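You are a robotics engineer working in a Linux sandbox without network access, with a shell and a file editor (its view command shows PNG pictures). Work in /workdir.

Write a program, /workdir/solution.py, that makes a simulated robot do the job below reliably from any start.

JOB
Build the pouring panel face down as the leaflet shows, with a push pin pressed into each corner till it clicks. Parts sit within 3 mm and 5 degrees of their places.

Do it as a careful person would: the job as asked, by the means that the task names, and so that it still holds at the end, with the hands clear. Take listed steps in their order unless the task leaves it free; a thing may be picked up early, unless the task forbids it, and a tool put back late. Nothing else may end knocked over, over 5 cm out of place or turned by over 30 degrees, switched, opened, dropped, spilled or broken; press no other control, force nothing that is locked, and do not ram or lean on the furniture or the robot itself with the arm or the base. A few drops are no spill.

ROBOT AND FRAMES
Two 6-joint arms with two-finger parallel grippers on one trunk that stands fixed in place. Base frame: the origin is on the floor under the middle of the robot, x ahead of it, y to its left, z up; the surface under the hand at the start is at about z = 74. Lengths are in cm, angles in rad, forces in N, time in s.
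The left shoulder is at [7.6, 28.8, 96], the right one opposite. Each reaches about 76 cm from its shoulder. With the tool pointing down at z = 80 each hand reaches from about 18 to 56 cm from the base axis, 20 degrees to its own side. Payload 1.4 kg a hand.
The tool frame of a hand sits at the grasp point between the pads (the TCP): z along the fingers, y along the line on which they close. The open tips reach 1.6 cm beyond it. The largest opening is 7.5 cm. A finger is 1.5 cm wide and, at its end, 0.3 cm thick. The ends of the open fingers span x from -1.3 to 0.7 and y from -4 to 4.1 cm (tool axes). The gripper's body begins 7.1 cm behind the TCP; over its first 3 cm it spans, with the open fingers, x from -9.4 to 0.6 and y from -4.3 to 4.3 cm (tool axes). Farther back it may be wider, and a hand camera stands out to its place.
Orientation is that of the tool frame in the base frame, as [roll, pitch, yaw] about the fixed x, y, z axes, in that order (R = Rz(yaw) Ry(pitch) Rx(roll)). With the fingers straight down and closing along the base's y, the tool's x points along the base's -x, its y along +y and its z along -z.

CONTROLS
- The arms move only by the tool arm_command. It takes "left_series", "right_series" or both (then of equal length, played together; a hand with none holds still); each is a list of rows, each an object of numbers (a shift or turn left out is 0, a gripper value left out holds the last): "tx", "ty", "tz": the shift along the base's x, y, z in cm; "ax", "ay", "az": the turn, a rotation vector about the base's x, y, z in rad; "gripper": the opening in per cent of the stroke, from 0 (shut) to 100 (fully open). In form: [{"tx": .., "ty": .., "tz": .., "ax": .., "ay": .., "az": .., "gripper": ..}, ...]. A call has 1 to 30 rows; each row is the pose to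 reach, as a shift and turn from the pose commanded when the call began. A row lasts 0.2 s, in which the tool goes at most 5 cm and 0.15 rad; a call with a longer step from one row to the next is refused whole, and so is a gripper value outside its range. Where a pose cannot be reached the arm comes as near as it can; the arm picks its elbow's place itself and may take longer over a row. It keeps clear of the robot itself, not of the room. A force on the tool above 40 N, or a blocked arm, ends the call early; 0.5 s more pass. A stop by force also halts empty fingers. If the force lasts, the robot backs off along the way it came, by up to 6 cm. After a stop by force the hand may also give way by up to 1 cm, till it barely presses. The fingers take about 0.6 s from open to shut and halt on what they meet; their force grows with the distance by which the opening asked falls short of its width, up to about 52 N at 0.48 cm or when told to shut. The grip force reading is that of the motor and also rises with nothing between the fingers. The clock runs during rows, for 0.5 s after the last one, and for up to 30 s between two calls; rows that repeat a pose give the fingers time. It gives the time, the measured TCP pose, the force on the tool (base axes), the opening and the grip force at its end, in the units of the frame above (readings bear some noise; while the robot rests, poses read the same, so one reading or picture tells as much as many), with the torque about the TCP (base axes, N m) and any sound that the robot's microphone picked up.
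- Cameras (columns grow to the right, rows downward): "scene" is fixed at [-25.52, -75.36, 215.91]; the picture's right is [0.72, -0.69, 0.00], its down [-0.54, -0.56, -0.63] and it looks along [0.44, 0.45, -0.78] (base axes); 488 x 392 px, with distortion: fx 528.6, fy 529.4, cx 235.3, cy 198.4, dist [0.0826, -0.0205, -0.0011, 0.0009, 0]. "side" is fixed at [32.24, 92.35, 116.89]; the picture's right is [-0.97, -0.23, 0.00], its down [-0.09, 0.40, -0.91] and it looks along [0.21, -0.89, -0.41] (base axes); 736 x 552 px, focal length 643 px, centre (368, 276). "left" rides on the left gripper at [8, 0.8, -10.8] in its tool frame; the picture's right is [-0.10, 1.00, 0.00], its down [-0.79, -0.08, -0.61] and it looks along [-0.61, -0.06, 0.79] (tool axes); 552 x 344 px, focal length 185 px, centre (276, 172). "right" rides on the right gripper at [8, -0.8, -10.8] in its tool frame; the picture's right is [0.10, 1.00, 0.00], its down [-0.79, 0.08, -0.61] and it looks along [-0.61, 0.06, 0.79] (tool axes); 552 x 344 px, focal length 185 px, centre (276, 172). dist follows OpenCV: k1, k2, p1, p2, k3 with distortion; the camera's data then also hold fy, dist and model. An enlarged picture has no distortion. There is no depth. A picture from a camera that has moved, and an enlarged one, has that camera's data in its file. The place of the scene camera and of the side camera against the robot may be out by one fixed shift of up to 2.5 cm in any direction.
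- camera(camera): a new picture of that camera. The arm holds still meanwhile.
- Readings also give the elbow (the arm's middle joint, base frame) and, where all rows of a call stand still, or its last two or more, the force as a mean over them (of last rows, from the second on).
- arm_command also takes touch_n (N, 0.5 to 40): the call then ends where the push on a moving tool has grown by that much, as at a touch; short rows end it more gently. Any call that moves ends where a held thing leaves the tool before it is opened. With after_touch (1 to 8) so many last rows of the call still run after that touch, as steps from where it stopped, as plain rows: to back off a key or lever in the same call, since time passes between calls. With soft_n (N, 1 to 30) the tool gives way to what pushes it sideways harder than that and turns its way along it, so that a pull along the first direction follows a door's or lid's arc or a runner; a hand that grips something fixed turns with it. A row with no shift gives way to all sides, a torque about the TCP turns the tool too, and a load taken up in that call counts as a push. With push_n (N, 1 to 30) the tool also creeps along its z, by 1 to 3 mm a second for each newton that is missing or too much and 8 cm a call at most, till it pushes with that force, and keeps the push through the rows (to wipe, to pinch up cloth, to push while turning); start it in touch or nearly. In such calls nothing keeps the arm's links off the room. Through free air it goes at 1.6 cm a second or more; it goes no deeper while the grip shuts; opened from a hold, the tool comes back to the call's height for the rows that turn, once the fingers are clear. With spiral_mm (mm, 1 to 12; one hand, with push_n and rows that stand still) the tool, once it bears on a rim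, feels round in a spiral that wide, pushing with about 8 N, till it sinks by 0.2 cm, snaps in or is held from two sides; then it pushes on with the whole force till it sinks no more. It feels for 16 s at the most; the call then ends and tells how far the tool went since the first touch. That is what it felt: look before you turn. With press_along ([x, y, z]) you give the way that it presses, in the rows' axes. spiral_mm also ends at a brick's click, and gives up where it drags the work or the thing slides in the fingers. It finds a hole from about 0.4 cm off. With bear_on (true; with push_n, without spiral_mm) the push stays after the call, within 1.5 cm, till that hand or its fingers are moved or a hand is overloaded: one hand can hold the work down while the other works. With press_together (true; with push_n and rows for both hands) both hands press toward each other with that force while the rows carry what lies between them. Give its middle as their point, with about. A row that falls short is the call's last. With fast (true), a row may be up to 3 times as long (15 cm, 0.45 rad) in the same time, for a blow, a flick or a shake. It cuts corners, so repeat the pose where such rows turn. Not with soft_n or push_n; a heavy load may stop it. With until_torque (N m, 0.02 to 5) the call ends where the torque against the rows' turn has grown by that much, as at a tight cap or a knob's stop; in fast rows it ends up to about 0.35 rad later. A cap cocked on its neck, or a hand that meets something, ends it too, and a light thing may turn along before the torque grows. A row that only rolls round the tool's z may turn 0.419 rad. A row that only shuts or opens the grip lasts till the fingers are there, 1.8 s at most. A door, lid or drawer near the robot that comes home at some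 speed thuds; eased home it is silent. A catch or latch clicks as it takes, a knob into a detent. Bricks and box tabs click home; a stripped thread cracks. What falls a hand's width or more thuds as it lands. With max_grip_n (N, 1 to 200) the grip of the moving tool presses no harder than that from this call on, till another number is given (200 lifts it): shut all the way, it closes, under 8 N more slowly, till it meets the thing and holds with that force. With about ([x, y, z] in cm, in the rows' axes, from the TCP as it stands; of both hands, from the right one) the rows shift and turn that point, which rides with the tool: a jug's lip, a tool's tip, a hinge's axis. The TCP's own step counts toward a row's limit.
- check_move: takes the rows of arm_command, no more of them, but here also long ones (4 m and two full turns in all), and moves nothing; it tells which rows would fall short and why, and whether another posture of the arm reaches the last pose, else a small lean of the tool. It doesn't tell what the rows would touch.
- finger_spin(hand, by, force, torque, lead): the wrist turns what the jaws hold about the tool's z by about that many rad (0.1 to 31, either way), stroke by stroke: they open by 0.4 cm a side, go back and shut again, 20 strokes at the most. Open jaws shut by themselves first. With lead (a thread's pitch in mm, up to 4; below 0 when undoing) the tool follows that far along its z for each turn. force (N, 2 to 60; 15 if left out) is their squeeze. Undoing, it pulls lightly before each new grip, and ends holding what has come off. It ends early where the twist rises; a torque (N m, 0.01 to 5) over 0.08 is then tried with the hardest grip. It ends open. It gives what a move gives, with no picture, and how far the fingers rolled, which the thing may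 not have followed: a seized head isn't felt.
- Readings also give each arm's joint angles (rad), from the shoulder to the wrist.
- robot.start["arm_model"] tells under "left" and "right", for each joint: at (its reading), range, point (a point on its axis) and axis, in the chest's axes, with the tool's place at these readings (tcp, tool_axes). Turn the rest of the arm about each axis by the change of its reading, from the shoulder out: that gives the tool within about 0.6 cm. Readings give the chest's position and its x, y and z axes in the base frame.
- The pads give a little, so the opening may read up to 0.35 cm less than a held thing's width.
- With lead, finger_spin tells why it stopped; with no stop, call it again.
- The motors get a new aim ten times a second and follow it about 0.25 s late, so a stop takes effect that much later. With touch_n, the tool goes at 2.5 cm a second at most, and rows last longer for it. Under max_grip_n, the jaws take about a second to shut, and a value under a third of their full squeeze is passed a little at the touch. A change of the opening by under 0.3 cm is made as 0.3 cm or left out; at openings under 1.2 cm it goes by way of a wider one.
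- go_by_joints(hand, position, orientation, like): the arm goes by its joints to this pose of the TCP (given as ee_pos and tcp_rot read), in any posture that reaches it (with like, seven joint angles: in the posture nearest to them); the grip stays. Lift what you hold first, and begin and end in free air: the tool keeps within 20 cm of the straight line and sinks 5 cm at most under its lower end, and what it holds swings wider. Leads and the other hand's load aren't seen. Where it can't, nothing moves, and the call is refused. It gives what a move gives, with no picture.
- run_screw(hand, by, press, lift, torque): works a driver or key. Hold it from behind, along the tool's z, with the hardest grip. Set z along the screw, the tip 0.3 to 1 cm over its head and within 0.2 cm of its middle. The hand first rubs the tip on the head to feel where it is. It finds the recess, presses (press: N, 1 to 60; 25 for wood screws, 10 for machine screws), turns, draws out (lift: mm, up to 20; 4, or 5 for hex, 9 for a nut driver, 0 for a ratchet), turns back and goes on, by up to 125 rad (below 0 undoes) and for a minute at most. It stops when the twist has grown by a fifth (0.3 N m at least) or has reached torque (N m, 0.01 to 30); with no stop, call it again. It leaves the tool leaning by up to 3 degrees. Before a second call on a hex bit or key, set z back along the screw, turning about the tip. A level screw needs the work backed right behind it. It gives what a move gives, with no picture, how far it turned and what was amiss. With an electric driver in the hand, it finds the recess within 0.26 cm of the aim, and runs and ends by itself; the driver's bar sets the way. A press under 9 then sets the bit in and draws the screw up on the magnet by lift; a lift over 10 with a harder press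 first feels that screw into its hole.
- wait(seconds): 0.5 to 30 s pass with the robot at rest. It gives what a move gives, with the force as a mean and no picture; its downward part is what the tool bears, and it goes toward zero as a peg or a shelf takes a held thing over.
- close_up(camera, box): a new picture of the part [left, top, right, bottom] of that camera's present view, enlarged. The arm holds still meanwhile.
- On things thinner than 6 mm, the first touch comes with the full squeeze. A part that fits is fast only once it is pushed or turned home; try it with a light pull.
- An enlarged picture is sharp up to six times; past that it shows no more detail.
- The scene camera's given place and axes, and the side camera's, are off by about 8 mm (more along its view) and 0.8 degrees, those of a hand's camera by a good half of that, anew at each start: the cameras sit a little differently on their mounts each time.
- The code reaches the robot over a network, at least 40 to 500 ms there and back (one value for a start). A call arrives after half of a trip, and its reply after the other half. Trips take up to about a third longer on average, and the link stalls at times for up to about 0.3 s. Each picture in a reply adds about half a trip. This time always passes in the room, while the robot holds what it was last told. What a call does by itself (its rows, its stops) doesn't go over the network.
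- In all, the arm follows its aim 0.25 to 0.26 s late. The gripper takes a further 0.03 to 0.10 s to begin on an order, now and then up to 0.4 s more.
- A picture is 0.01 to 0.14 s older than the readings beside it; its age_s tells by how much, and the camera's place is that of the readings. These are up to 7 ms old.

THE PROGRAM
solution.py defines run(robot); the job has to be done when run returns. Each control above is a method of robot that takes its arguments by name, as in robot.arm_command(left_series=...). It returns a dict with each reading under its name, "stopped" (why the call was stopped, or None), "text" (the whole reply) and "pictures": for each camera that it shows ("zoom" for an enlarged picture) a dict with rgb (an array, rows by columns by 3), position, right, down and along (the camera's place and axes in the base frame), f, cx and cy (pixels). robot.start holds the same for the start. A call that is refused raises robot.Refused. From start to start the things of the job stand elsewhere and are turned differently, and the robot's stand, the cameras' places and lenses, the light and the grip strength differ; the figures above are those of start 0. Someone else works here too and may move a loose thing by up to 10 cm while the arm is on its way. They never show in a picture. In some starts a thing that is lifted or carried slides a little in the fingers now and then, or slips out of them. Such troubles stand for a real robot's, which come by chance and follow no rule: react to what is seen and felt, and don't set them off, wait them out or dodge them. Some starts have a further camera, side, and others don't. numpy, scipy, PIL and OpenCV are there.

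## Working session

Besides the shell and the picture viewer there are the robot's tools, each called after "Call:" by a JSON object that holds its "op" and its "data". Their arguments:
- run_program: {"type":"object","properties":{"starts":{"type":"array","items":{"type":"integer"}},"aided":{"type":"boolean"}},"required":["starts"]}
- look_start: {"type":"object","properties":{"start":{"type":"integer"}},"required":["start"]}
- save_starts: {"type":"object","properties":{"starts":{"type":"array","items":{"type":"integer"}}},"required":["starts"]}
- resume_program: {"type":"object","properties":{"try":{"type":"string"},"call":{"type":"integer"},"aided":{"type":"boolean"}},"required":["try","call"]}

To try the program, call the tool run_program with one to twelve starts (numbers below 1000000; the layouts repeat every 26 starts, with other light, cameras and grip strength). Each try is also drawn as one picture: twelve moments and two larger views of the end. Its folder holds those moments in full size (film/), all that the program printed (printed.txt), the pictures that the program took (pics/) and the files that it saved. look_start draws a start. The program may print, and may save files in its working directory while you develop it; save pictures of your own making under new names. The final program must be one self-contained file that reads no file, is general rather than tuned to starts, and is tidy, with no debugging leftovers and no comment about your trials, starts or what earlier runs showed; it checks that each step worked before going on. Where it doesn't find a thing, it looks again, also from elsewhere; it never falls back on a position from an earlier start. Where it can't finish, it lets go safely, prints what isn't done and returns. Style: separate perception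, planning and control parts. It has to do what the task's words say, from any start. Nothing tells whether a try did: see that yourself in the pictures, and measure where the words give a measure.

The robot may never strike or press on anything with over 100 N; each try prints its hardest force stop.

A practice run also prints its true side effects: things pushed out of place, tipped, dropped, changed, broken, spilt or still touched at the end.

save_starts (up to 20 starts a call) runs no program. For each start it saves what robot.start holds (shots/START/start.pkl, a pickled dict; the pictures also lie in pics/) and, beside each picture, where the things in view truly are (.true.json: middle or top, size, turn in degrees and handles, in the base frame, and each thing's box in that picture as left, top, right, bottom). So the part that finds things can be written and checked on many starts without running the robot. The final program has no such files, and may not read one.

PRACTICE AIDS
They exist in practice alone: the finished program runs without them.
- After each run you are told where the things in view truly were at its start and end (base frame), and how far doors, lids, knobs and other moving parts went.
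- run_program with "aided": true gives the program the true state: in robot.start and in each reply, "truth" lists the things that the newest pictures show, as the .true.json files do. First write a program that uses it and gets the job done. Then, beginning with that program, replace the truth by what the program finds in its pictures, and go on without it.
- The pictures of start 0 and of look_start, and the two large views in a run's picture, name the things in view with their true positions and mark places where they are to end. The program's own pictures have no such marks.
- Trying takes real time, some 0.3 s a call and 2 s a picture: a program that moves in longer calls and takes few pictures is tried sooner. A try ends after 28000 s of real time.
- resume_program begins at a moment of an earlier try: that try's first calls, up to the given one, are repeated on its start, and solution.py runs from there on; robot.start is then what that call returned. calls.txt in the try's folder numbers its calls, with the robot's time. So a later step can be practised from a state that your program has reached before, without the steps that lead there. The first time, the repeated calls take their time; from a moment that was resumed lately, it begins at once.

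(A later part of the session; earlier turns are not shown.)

```bash
cd /workdir && wc -l src/*.py && cat src/a_base.py src/b_shapes.py
```

```text
  128 src/a_base.py
  339 src/b_shapes.py
  270 src/c_fit.py
  191 src/d_find.py
  148 src/e_kinematics.py
  301 src/f_plan.py
  116 src/g_control.py
   89 src/h_survey.py
 1582 total
"""Builds the pouring panel: long bars, short bars, corner blocks, push pins.

Geometry     poses and the shapes of the parts
Perception   finds parts and fits their edges in the pictures
Kinematics   the arms, and what their readings leave out
Planning     grasps, free places and clear paths
Control      moves, grips and presses
Job          the steps of the leaflet, each checked before the next

Lengths are in cm, angles in rad, forces in N; poses are 4 x 4 matrices, or stacks of them.
"""
import collections
import functools
import itertools

import cv2
import numpy as np
from scipy.optimize import least_squares
from scipy.spatial import ConvexHull
from scipy.spatial.transform import Rotation


class Trouble(Exception):
    """A step did not go as planned."""


# ================================================================= geometry

UP = np.array([0.0, 0.0, 1.0])
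DEG = np.pi / 180


def rot_about(axis, angle):
    a, b = (axis + 1) % 3, (axis + 2) % 3
    rot = np.zeros(np.shape(angle) + (3, 3))
    rot[..., axis, axis] = 1
    rot[..., a, a] = rot[..., b, b] = np.cos(angle)
    rot[..., b, a] = np.sin(angle)
    rot[..., a, b] = -rot[..., b, a]
    return rot


rot_x, rot_y, rot_z = (functools.partial(rot_about, axis) for axis in range(3))


def rot_of(vector):
    return cv2.Rodrigues(np.array(vector, float))[0]


def vector_of(rot):
    return Rotation.from_matrix(rot.reshape(-1, 3, 3)).as_rotvec().reshape(rot.shape[:-1])


def make_pose(rot=np.eye(3), at=(0, 0, 0)):
    pose = np.zeros(np.broadcast_shapes(rot.shape[:-2], np.shape(at)[:-1]) + (4, 4))
    pose[..., :3, :3], pose[..., :3, 3], pose[..., 3, 3] = rot, at, 1
    return pose


def flat_pose(x, y, z, yaw=0.0):
    return make_pose(rot_z(yaw), np.stack(np.broadcast_arrays(x, y, z), -1))


def inverse(pose):
    rot = pose[..., :3, :3].swapaxes(-1, -2)
    return make_pose(rot, -(rot @ pose[..., :3, 3:])[..., 0])


def carry(pose, points):
    at = pose[..., None, :3, 3] if pose.ndim > 2 and np.ndim(points) > 1 else pose[..., :3, 3]
    return np.asarray(points, float) @ pose[..., :3, :3].swapaxes(-1, -2) + at


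def shifted(pose, by):
    return make_pose(pose[..., :3, :3], pose[..., :3, 3] + by)


def raised(pose, by):
    return shifted(pose, np.multiply.outer(by, UP))


def nudged(pose, step):
    """The pose shifted by step[:3] and turned about its own origin by step[3:]."""
    return make_pose(rot_of(step[3:]) @ pose[..., :3, :3], pose[..., :3, 3] + step[:3])


def step_between(old, new):
    turn = vector_of(new[..., :3, :3] @ old[..., :3, :3].swapaxes(-1, -2))
    return np.concatenate([new[..., :3, 3] - old[..., :3, 3], turn], -1)


def yaw_of(pose):
    return np.arctan2(pose[..., 1, 0], pose[..., 0, 0])


def wrap(angle):
    return (angle + np.pi) % (2 * np.pi) - np.pi


def norm(vectors):
    return np.linalg.norm(vectors, axis=-1)


def unit(vectors):
    vectors = np.asarray(vectors, float)
    return vectors / np.maximum(norm(vectors), 1e-12)[..., None]


def angle_between(a, b):
    return np.arccos(np.clip((unit(a) * unit(b)).sum(-1), -1, 1))


def turn_onto(a, b):
    """The smallest rotation that takes direction a to direction b."""
    return rot_of(unit(np.cross(a, b)) * angle_between(a, b))


def rolled(pose, toward):
    """The pose turned about its own z till its y is as near as it can be to a direction."""
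    x, y, _ = toward @ pose[:3, :3]
    return pose @ make_pose(rot_z(np.arctan2(-x, y)))


def grid(*axes):
    """Every combination of the axes' values, as one flat array for each axis."""
    return [axis.ravel() for axis in np.meshgrid(*axes, indexing='ij')]



TABLE, MAT, WOOD, DOWEL, CHERRY, BLUE, STEEL, HAND, HOLE, CARD = range(10)


class Shape:
    """Convex solids, with the edges of them that a camera can see."""

    def __init__(self, name):
        self.name = name
        self.solids = []     # (face normals, face offsets, material, middle, radius)
        self.corners = []    # the solids' vertices
        self.lines = []      # (from, to)
        self.rings = []      # (middle, radius, is a hole); their axis is z
        self.barrels = []    # (foot, radius, height); their axis is z

    def solid(self, points, material):
        points = np.array(points, float)
        faces = np.unique(ConvexHull(points).equations.round(7), axis=0)
        middle = (points.min(0) + points.max(0)) / 2
        self.solids.append((faces[:, :3], -faces[:, 3], material, middle, norm(points - middle).max()))
        self.corners.append(points)

    def prism(self, outline, low, high, material):
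        self.solid([(x, y, z) for x, y in outline for z in (low, high)], material)
        for a, b in zip(outline, outline[1:] + outline[:1]):
            for line in (((*a, low), (*b, low)), ((*a, high), (*b, high)), ((*a, low), (*a, high))):
                self.lines.append(np.array(line, float))

    def box(self, x0, x1, y0, y1, low, high, material):
        self.prism([(x0, y0), (x1, y0), (x1, y1), (x0, y1)], low, high, material)

    def turned(self, x, y, profile, material):
        """A convex body of revolution; profile lists (radius, z)."""
        around = np.arange(20) * np.pi / 10
        self.solid([(x + r * np.cos(a), y + r * np.sin(a), z) for r, z in profile for a in around], material)
        for (r0, z0), (r1, z1) in zip(profile, profile[1:]):
            if r0 == r1:
                self.barrels.append((np.array([x, y, z0]), r0, z1 - z0))

    def ring(self, x, y, z, radius, hole=False):
        self.rings.append((np.array([x, y, z], float), radius, hole))

    def edge_points(self, eye, spacing):
        """Points on the edges as seen from eye, their tangents, and which lie on a hole's rim."""
        lines = list(self.lines)
        for foot, radius, height in self.barrels:
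            away = eye - foot
            if np.hypot(*away[:2]) > 1.5 * radius:
                spread = np.arccos(radius / np.hypot(*away[:2]))
                for a in np.arctan2(away[1], away[0]) + np.array([spread, -spread]):
                    start = foot + radius * np.array([np.cos(a), np.sin(a), 0])
                    lines.append((start, start + height * UP))
        points, tangents, holes = [], [], []
        for a, b in lines:
            n = int(np.clip(round(norm(b - a) / spacing), 1, 150))
            points.append(a + np.outer((np.arange(n) + 0.5) / n, b - a))
            tangents.append(np.tile(unit(b - a), (n, 1)))
            holes.append(np.zeros(n, bool))
        for middle, radius, hole in self.rings:
            n = int(np.clip(2 * np.pi * radius / spacing, 10, 48))
            a = np.arange(n) * 2 * np.pi / n
            points.append(middle + radius * np.c_[np.cos(a), np.sin(a), 0 * a])
            tangents.append(np.c_[-np.sin(a), np.cos(a), 0 * a])
            holes.append(np.full(n, hole))
        return np.vstack(points), np.vstack(tangents), np.concatenate(holes)

    def cast(self, eye, rays, shrink=0.0):
        """Where rays from eye first meet the shape (in ray lengths), the material and the normal there."""
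        first = np.full(len(rays), np.inf)
        material = np.zeros(len(rays), int)
        normal = np.zeros((len(rays), 3))
        heading = unit(rays)
        for normals, offsets, stuff, middle, radius in self.solids:
            to_middle = middle - eye
            near = np.flatnonzero(to_middle @ to_middle - (heading @ to_middle) ** 2 < (radius + abs(shrink)) ** 2)
            if not len(near):
                continue
            slope = rays[near] @ normals.T + 1e-12
            reach = (offsets - shrink - normals @ eye) / slope
            entries = np.where(slope < 0, reach, -np.inf)
            entry = entries.max(1)
            hit = (entry < np.where(slope > 0, reach, np.inf).min(1)) & (entry > 0) & (entry < first[near])
            first[near[hit]] = entry[hit]
            material[near[hit]] = stuff
            normal[near[hit]] = normals[entries[hit].argmax(1)]
        return first, material, normal

    def distance(self, points):
        """How far points lie outside the shape; near its corners a little less than that."""
        return np.min([(points @ normals.T - offsets).max(1) for normals, offsets, *_ in self.solids], axis=0)

    def bounds(self):
        corners = np.vstack(self.corners)
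        return corners.min(0), corners.max(0)

    def skin(self):
        """Points all over the surface, closer together on small solids."""
        found = []
        for corners, (*_, radius) in zip(self.corners, self.solids):
            spacing = 0.45 if radius < 3 else 0.9
            points = [corners]
            for triangle in corners[ConvexHull(corners).simplices]:
                count = int(norm(triangle - np.roll(triangle, 1, 0)).max() / spacing * 2) + 2
                u, v = grid(*[np.linspace(0, 1, count)] * 2)
                points.append(np.c_[u, v, 1 - u - v][u + v < 1.001] @ triangle)
            points = np.vstack(points)
            points = points[np.unique(np.round(points / spacing), axis=0, return_index=True)[1]]
            found += [points, corners[:12]]
        return np.vstack(found)


TABLE_Z = 74.0
MAT_THICK = 0.3
PANEL_HALF = np.array([10.15, 12.7])
PANEL_THICK = 0.6
PANEL_Z = TABLE_Z + MAT_THICK + PANEL_THICK
BAR_HALF_WIDTH = 1.2
BAR_HEIGHT = 2.0
DOWELS = (PANEL_HALF - BAR_HALF_WIDTH) * [(1, 1), (-1, 1), (-1, -1), (1, -1)]
DOWEL_RADIUS = 0.49
DOWEL_HEIGHT = 2.5
HOLE_RADIUS = 0.54
BLOCK_HALF = 2.8
BLOCK_PLATE = 0.5
BLOCK_HEIGHT = 1.9
BLOCK_HOLE = np.array([-1.6, -1.6, BLOCK_HEIGHT])
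NEEDLE = 1.2
PIN_HEIGHT = 3.09
PIN_RADIUS = 1.29
PIN_HEAD = np.array([0, 0, 2.82])
PIN_SLOPE = 5.4 * DEG
FINGER_TIP = 1.52
FULL_GAP = 7.5


def panel_shape():
    """Origin: the middle of the upper face; y runs along the long sides."""
    shape = Shape('panel')
    shape.box(-PANEL_HALF[0], PANEL_HALF[0], -PANEL_HALF[1], PANEL_HALF[1], -PANEL_THICK, 0, WOOD)
    for x, y in DOWELS:
        shape.turned(x, y, [(DOWEL_RADIUS, 0), (DOWEL_RADIUS, DOWEL_HEIGHT - 0.2), (0.36, DOWEL_HEIGHT)], DOWEL)
        shape.ring(x, y, 0, DOWEL_RADIUS)
        shape.ring(x, y, DOWEL_HEIGHT, 0.26, hole=True)
    return shape


def mat_shape():
    shape = Shape('mat')
    shape.box(-13, 13, -15.5, 15.5, 0, MAT_THICK, MAT)
    return shape


def bar_shape(name, half, lap_below):
    """Origin: the middle of the underside; x runs along the bar."""
    shape = Shape(name)
    w, shoulder = BAR_HALF_WIDTH, half - 2 * BAR_HALF_WIDTH
    low, high = (0, BAR_HEIGHT / 2) if lap_below else (BAR_HEIGHT / 2, BAR_HEIGHT)
    shape.box(-half, half, -w, w, low, high, WOOD)
    shape.box(-shoulder, shoulder, -w, w, BAR_HEIGHT - high, BAR_HEIGHT - low, WOOD)
    for x in (w - half, half - w):
        shape.ring(x, 0, high, HOLE_RADIUS, hole=True)
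        shape.ring(x, 0, low, HOLE_RADIUS, hole=True)
    return shape


def block_shape():
    """Origin: under the middle of the plate, level with the foot's sole; the hole lies toward -x, -y."""
    shape = Shape('corner block')
    h, cut, inner = BLOCK_HALF, 1.2, -0.35
    shape.prism([(-h, -h), (h, -h), (h, cut), (cut, h), (-h, h)], BLOCK_HEIGHT - BLOCK_PLATE, BLOCK_HEIGHT, CHERRY)
    shape.prism([(inner, inner), (h, inner), (h, cut), (cut, h), (inner, h)], 0, BLOCK_HEIGHT - BLOCK_PLATE, CHERRY)
    shape.ring(*BLOCK_HOLE, HOLE_RADIUS, hole=True)
    shape.ring(*BLOCK_HOLE[:2], BLOCK_HEIGHT - BLOCK_PLATE, HOLE_RADIUS, hole=True)
    return shape


def pin_shape():
    """Origin: the root of the needle; z runs from there to the head."""
    shape = Shape('push pin')
    shape.turned(0, 0, [(PIN_RADIUS, 0), (PIN_RADIUS, 0.16), (1.21, 0.34), (0.75, 0.75)], BLUE)
    shape.turned(0, 0, [(0.75, 0.75), (0.65, 2.4)], BLUE)
    shape.turned(0, 0, [(0.65, 2.4), (1.01, 2.65), (1.01, 2.99), (0.89, PIN_HEIGHT)], BLUE)
    shape.turned(0, 0, [(0.09, -NEEDLE), (0.09, 0)], STEEL)
    for radius, z in ((PIN_RADIUS, 0), (PIN_RADIUS, 0.16), (1.01, 2.65), (1.01, 2.99), (0.89, PIN_HEIGHT)):
        shape.ring(0, 0, z, radius)
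    return shape


def rack_shape():
    shape = Shape('rack')
    shape.box(-11, 11, -1.8, 1.8, 0, 1.6, WOOD)
    return shape


def leaflet_shape():
    """Origin: the middle of the front foot; the board leans back along x."""
    shape = Shape('leaflet')
    shape.solid([(x, y, z) for x, z in ((0, 0), (15.2, 26.4), (18.5, 0)) for y in (-21, 21)], CARD)
    board = np.array([(0, -21, 0), (0, 21, 0), (15.2, 21, 26.4), (15.2, -21, 26.4)])
    shape.lines += zip(board, np.roll(board, 1, 0))
    return shape


def block_of(name, *limits):
    shape = Shape(name)
    shape.box(*limits, HAND)
    return shape


def stand_shape():
    """The robot's own stand and the feet of its arms, in the base frame."""
    shape = block_of('stand', -20, 15.5, -45, 45, 81, 90)
    for y in (-30, 30):
        shape.turned(6, y, [(6, 90), (6, 101)], HAND)
    return shape


@functools.lru_cache(maxsize=None)
def hand_shape(gap, side):
    """The gripper and its camera in the tool frame; side is -1 for the left hand and 1 for the right."""
    shape = Shape('hand')
    tip = [(0.73, FINGER_TIP, 0.25), (-0.45, FINGER_TIP, 0.25), (0.73, -1.3, 0.65), (-3.1, -1.3, 0.65)]
    root = tip[2:] + [(0.73, -5.4, 2.4), (-9.2, -5.5, 2.4), (0.73, -7, 2.4), (-9.2, -7, 2.4)]
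    for outward, outline in itertools.product((-1, 1), (tip, root)):
        shape.solid([(x, outward * (gap / 2 + y), z) for x, z, thick in outline for y in (0, thick)], HAND)
    shape.solid(list(itertools.product((-9.4, 0.7), (-4.3, 4.3), (-9.2, -7))), HAND)
    shape.solid(list(itertools.product((-7.3, -1.5), (-2.9, 2.9), (-14.3, -9.2))), HAND)
    shape.solid(list(itertools.product((7.7, 10.3), np.array([-1.4, 1.4]) - 0.8 * side, (-13.6, -10.9))), HAND)
    return shape


PANEL = panel_shape()
MAT_SHAPE = mat_shape()
LONG_BAR = bar_shape('long bar', PANEL_HALF[1], True)
SHORT_BAR = bar_shape('short bar', PANEL_HALF[0], False)
BLOCK = block_shape()
PIN = pin_shape()
RACK = rack_shape()
LEAFLET = leaflet_shape()
STAND = stand_shape()
PARTS = {LONG_BAR: 2, SHORT_BAR: 2, BLOCK: 4, PIN: 4}


def lying_pin(x, y, level, yaw):
    """A pin on its side with its middle over x, y and its head toward yaw."""
    middle = flat_pose(x, y, level + PIN_RADIUS - 1.5 * PIN_SLOPE, yaw)
    return middle @ make_pose(rot_y(np.pi / 2 + PIN_SLOPE)) @ make_pose(at=(0, 0, -1.5))


class Body:
    """A shape at a pose."""

    def __init__(self, shape, pose=np.eye(4)):
        self.shape = shape
        self.base = None    # the body or hand that this one rides on
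        self.pose = pose

    @property
    def pose(self):
        return self.local if self.base is None else self.base.pose @ self.local

    @pose.setter
    def pose(self, pose):
        self.local = pose if self.base is None else inverse(self.base.pose) @ pose

    def ride_on(self, base):
        pose = self.pose
        self.base = base
        self.pose = pose

    @property
    def middle(self):
        return carry(self.pose, np.mean(self.shape.bounds, 0))

    def cast(self, eye, rays, shrink=0.0):
        pose = self.pose
        rot = pose[:3, :3]
        first, material, normal = self.shape.cast((eye - pose[:3, 3]) @ rot, rays @ rot, shrink)
        return first, material, normal @ rot.T

    def clearance(self, points, within):
        """How near the points come to the body, or within if none comes that near."""
        pose = self.pose
        local = (points - pose[:3, 3]) @ pose[:3, :3]
        low, high = self.shape.bounds
        local = local[((local > low - within) & (local < high + within)).all(1)]
        return min(within, self.shape.distance(local).min()) if len(local) else within

    def corners(self):
        return carry(self.pose, np.vstack(self.shape.corners))


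def cast_all(bodies, eye, rays, shrink=0.0):
    first = np.full(len(rays), np.inf)
    material = np.full(len(rays), TABLE)
    normal = np.tile(UP, (len(rays), 1))
    for body in bodies:
        reach, stuff, face = body.cast(eye, rays, shrink)
        nearer = reach < first
        first[nearer], material[nearer], normal[nearer] = reach[nearer], stuff[nearer], face[nearer]
    return first, material, normal


class Scene:
    """What is known to stand where."""

    def __init__(self):
        self.things = []
        self.guards = [Body(STAND)]     # spaces to keep out of
        self.panel = None
        self.extent = None              # points that are surely on the table

    def without(self, *bodies):
        return [thing for thing in self.things if thing not in bodies]

    def parts(self, shape):
        return [thing for thing in self.things if thing.shape is shape]

    def loose(self, shape):
        return [part for part in self.parts(shape) if part.base is not self.panel]

    def assembly(self):
        return [self.panel] + [thing for thing in self.things if thing.base is self.panel]

    def clearance(self, points, *ignored):
        """How near the points come to anything, up to 2 cm; the leaflet is given a wider berth."""
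        gaps = [points[:, 2].min() - TABLE_Z]
        for body in self.guards + self.without(*ignored):
            berth = 1.0 if body.shape is LEAFLET else 0.0
            gaps.append(body.clearance(points, 2 + berth) - berth)
        return min(gaps)

    def level(self, places, *ignored):
        """The height of whatever is uppermost at each place."""
        eye = np.r_[np.mean(places, 0)[:2], 1e4]
        rays = np.c_[places[:, :2], np.full(len(places), TABLE_Z)] - eye
        return 1e4 + np.minimum(cast_all(self.without(*ignored), eye, rays)[0], 1) * rays[:, 2]
```

```bash
cd /workdir && cat src/c_fit.py
```

```text
# =============================================================== perception

def soft(value, low, high):
    return np.clip((value - low) / (high - low), 0, 1)


def colour_kinds(rgb):
    """How well each colour suits each material, from 0 to 1."""
    r, g, b = rgb[..., 0], rgb[..., 1], rgb[..., 2]
    total = r + g + b + 20
    green = soft((g - r) / total, 0.015, 0.06) * soft((g - b) / total, -0.02, 0.01)
    blue = soft((b - r) / total, 0.08, 0.18) * soft((b - g) / total, 0.02, 0.08)
    warm = soft((r - b) / total, 0.05, 0.13) * (1 - green)
    glare = soft(np.minimum(r, g), 200, 240)
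    grey = (1 - np.maximum(np.maximum(green, blue), warm)) * (1 - glare)
    wood = np.maximum(warm, glare)
    dark = 1 - soft(total, 70, 140)
    kinds = np.ones(rgb.shape[:-1] + (10,), np.float32)
    kinds[..., TABLE] = 0.25 + 0.75 * np.maximum(grey, dark)
    kinds[..., MAT] = 0.05 + 0.95 * np.maximum(green, 0.6 * dark)
    kinds[..., WOOD] = kinds[..., DOWEL] = kinds[..., CHERRY] = 0.03 + 0.97 * wood
    kinds[..., BLUE] = 0.03 + 0.97 * np.maximum(blue, 0.3 * glare)
    return kinds


class Camera:
    """Where a picture was taken from; riders are (shape, pose in the camera's frame)."""

    def __init__(self, pose, riders=()):
        self.pose = pose
        self.riders = list(riders)

    def bodies(self):
        return [Body(shape, self.pose @ pose) for shape, pose in self.riders]


def picture_pose(picture):
    rot = Rotation.from_matrix(np.c_[picture['right'], picture['down'], picture['along']]).as_matrix()
    return make_pose(rot, picture['position'])


class View:
    """One picture without distortion; several may share a camera."""

    def __init__(self, picture, camera, gain=1.0):
        self.camera = camera
        self.focal = picture['f']
        self.centre = np.array([picture['cx'], picture['cy']]) - 0.5
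        self.image = cv2.GaussianBlur(np.float32(picture['rgb']), (0, 0), 0.7)
        self.gain = np.float32(gain)
        self.size = np.array(self.image.shape[1::-1])

    def shrunk(self, times):
        rgb = cv2.resize(self.image, None, fx=1 / times, fy=1 / times, interpolation=cv2.INTER_AREA)
        cx, cy = (self.centre + 0.5) / times
        return View(dict(rgb=rgb, f=self.focal / times, cx=cx, cy=cy), self.camera, self.gain)

    def project(self, points):
        local = carry(inverse(self.camera.pose), points)
        depth = local[..., 2]
        return local[..., :2] / np.maximum(depth, 0.1)[..., None] * self.focal + self.centre, depth

    def rays(self, pixels):
        flat = (np.asarray(pixels, float) - self.centre) / self.focal
        return np.concatenate([flat, np.ones(flat.shape[:-1] + (1,))], -1) @ self.camera.pose[:3, :3].T

    def on_level(self, pixels, height):
        rays, eye = self.rays(pixels), self.camera.pose[:3, 3]
        return eye + rays * ((height - eye[2]) / np.minimum(rays[..., 2], -1e-3))[..., None]

    def inside(self, pixels, margin=0):
        return np.all((pixels >= margin) & (pixels <= self.size - 1 - margin), axis=-1)

    def colours(self, pixels):
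        """The colours at pixels, an array of rows by columns by 2, with the camera's cast taken out."""
        rgb = cv2.remap(self.image, np.float32(pixels), None, cv2.INTER_LINEAR, borderMode=cv2.BORDER_REPLICATE)
        return rgb * self.gain

    def cover(self, bodies):
        """The part of the picture that the bodies take up."""
        mask = np.zeros(self.size[::-1], np.uint8)
        for body in bodies:
            for corners in body.shape.corners:
                local = carry(inverse(self.camera.pose) @ body.pose, corners)
                front, behind = local[local[:, 2] >= 1, None], local[None, local[:, 2] < 1]
                cuts = front + (behind - front) * (front[..., 2:] - 1) / (front[..., 2:] - behind[..., 2:])
                local = np.vstack([front[:, 0], cuts.reshape(-1, 3)])
                if len(local):
                    pixels = local[:, :2] / local[:, 2:] * self.focal + self.centre
                    cv2.fillConvexPoly(mask, cv2.convexHull(np.int32(np.clip(pixels, -3e4, 3e4).round())), 1)
        return mask


class Matches:
    """The visible edge points of some bodies in one view, with the picture's edges near each."""

    CHOICES = 4

    def __init__(self, view, fitted, scene, reach, step=5.0):
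        self.view = view
        eye = view.camera.pose[:3, 3]
        points, tangents, holes, owner = [], [], [], []
        for index, body in enumerate(fitted):
            local_eye = carry(inverse(body.pose), eye)
            p, t, h = body.shape.edge_points(local_eye, step * max(norm(local_eye), 8) / view.focal)
            points.append(carry(body.pose, p))
            tangents.append(t @ body.pose[:3, :3].T)
            holes.append(h)
            owner.append(np.full(len(p), index))
        points, tangents, holes, owner = map(np.concatenate, (points, tangents, holes, owner))
        pixels, depth = view.project(points)
        along = view.project(points + 0.01 * tangents)[0] - pixels
        keep = np.flatnonzero((depth > 2) & view.inside(pixels, 4) & (norm(along) > 0.002 * view.focal / depth))
        scene = list(scene) + view.camera.bodies()
        keep = keep[cast_all(scene, eye, points[keep] - eye, shrink=0.02)[0] > 0.998]
        along = unit(along[keep])
        across = np.c_[-along[:, 1], along[:, 0]]
        offset = np.maximum(1.2, 0.04 * view.focal / depth[keep])[:, None] * across
        (far0, side0, face0), (far1, side1, face1) = (
            cast_all(scene, eye, view.rays(pixels[keep] + sign * offset)) for sign in (-1, 1))
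        seam = (side0 == side1) & ((face0 * face1).sum(1) > 0.95) & ~holes[keep]
        apart = np.abs(np.minimum(far0, 500) - np.minimum(far1, 500)) > 0.6
        good = (side0 != HAND) & (side1 != HAND) & (apart | ~seam)
        self.sides = np.c_[side0, side1][good]
        keep = keep[good]
        self.points, self.pixels, self.owner, self.holes = points[keep], pixels[keep], owner[keep], holes[keep]
        self.sides[self.holes] = HOLE
        self.across = across[good]
        self.trust = np.where(seam[good], 0.3, 1.0)
        local = carry(inverse(view.camera.pose), self.points)
        slope = np.c_[self.across, -(self.across * local[:, :2]).sum(1) / local[:, 2]]
        self.gradient = view.focal / local[:, 2:] * slope @ view.camera.pose[:3, :3].T
        self.offsets = self.weights = np.zeros((0, self.CHOICES))
        if len(keep):
            self.search(int(np.ceil(reach)) + 3, along[good])

    def search(self, reach, along):
        steps = np.arange(-reach, reach + 1)
        line = self.pixels[:, None] + steps[:, None] * self.across[:, None]
        strips = [self.view.colours(line + k * along[:, None]) for k in (-1.5, 0, 1.5)]
        rgb = sum(strips) / 3
        level = np.sqrt(rgb + 8)
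        change = np.zeros(level.shape[:2])
        change[:, 1:-1] = norm(level[:, 2:] - level[:, :-2]) / 2
        skew = norm(np.sqrt(strips[2] + 8) - np.sqrt(strips[0] + 8)) / 3
        kinds = colour_kinds(rgb)
        rows = np.arange(len(rgb))
        suits = np.zeros_like(change)
        suits[:, 2:-2] = kinds[rows, :-4, self.sides[:, 0]] * kinds[rows, 4:, self.sides[:, 1]]
        before, after = np.roll(change, 1, 1), np.roll(change, -1, 1)
        peak = (change > before) & (change >= after) & self.view.inside(line, 1)
        weight = peak * suits * change ** 2 / (change ** 2 + 0.25 ** 2) * soft(change - skew, 0, 0.6 * change + 1e-6)
        weight *= soft(change, 0.05, 0.12)
        fine = steps + 0.5 * (before - after) / np.minimum(before - 2 * change + after, -1e-6)
        best = np.argsort(-weight, axis=1)[:, :self.CHOICES]
        self.offsets = np.clip(np.take_along_axis(fine, best, 1), -reach, reach)
        self.weights = np.take_along_axis(weight, best, 1)

    def pull(self, pose, mask=True):
        """How the edge points move across their edges, in pixels, with a step of pose."""
        rows = np.c_[self.gradient, np.cross(self.points - pose[:3, 3], self.gradient)]
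        return rows * np.broadcast_to(mask, len(rows))[:, None]


def spread(shift, turn, lift=None, tilt=None):
    """A pose's covariance: sideways shift, turn about z, and shift along z and tilt where they differ."""
    lift, tilt = shift if lift is None else lift, turn if tilt is None else tilt
    return np.diag(np.square([shift, shift, lift, tilt, tilt, turn]))


def lying(shift, turn):
    return spread(shift, turn, 0.003, 0.0003)


class Fit:
    """Moves cameras and bodies till the bodies' edges lie on those in the pictures.

    free maps each camera or body that may move to the covariance of its present pose.
    """

    PIXEL_NOISE = 1.0
    CLUTTER = 0.12

    def __init__(self, views, fitted, scene, free, reach, guesses=0):
        self.views, self.fitted, self.scene = views, list(fitted), scene
        self.things = list(free)
        first = [thing.pose for thing in self.things]
        self.prior = np.zeros((6 * len(free),) * 2)
        for k, thing in enumerate(self.things):
            self.prior[6 * k:6 * k + 6, 6 * k:6 * k + 6] = np.linalg.inv(free[thing])
        self.moved = np.zeros(len(self.prior))
        while True:
            last = reach <= 3
            self.measure(reach, 5.0 if reach < 8 else 8.0)
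            step = self.solve(reach, guesses)
            for k, thing in enumerate(self.things):
                thing.pose = nudged(thing.pose, step[6 * k:6 * k + 6])
                self.moved[6 * k:6 * k + 6] = step_between(first[k], thing.pose)
            if last:
                break
            reach, guesses = max(3, reach / 2.5), 0
        miss = self.offsets - (self.rows @ step)[:, None]
        self.agree = (soft(self.weights, 0.05, 0.4) * np.exp(-0.5 * (miss / 0.9) ** 2)).max(1, initial=0)
        self.covariance = np.linalg.inv(self.information)

    def measure(self, reach, step):
        self.matches = [Matches(view, self.fitted, self.scene, reach, step) for view in self.views]
        blocks = []
        for match in self.matches:
            row = []
            for thing in self.things:
                if isinstance(thing, Camera):
                    row.append(-match.pull(thing.pose, thing is match.view.camera))
                else:
                    moves = np.array([body is thing or (body.base is thing and body not in self.things)
                                      for body in self.fitted])
                    row.append(match.pull(thing.pose, moves[match.owner]))
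            blocks.append(np.hstack(row))
        self.rows = np.vstack(blocks)
        for name in ('offsets', 'weights', 'trust', 'owner', 'holes'):
            setattr(self, name, np.concatenate([getattr(match, name) for match in self.matches]))

    def likeness(self, step, blur):
        miss = self.offsets - (self.rows @ step)[:, None]
        return self.weights * np.exp(-0.5 * (miss / blur) ** 2)

    def merit(self, step, blur):
        total = self.moved + step
        return self.trust @ np.log(self.CLUTTER + self.likeness(step, blur).sum(1)) - total @ self.prior @ total

    def descend(self, step, blur):
        while True:
            blur = max(blur, 0.6)
            for _ in range(2):
                like = self.likeness(step, blur)
                like *= (self.trust / (self.CLUTTER + like.sum(1)))[:, None] / max(blur, self.PIXEL_NOISE) ** 2
                self.information = self.prior + self.rows.T @ (self.rows * like.sum(1)[:, None])
                step = np.linalg.solve(self.information,
                                       self.rows.T @ (like * self.offsets).sum(1) - self.prior @ self.moved)
            if blur <= 0.6:
                return step
            blur /= 1.35

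    def solve(self, reach, guesses):
        still = np.zeros(len(self.prior))
        found = [self.descend(still, blur) for blur in (reach / 2, reach / 6)]
        if guesses:
            draws = np.random.default_rng(0).multivariate_normal(still, np.linalg.inv(self.prior), guesses)
            draws = sorted(draws, key=lambda step: -self.merit(step, reach / 6))
            found += [self.descend(step, reach / 6) for step in draws[:6]]
        return self.descend(max(found, key=lambda step: self.merit(step, 0.9)), 0.6)

    def support(self, body=None):
        """The share of a body's visible edge that the pictures show, and how many points that is."""
        mine = self.trust * (True if body is None else self.owner == self.fitted.index(body))
        return float(mine @ self.agree / max(mine.sum(), 1)), float(mine @ self.agree)

    def doubt(self, thing):
        k = 6 * self.things.index(thing)
        return self.covariance[k:k + 6, k:k + 6]



def align(views, scene, free, slack, fitted=None):
    """A fit that looks for edges up to slack cm from where they are expected."""
    bodies = fitted or list(free)
    reach = max(slack * view.focal / max(norm(view.camera.pose[:3, 3] - body.middle), 12)
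                for view in views for body in bodies)
    return Fit(views, bodies, scene, free, float(np.clip(reach, 6, 60)), guesses=80)
```

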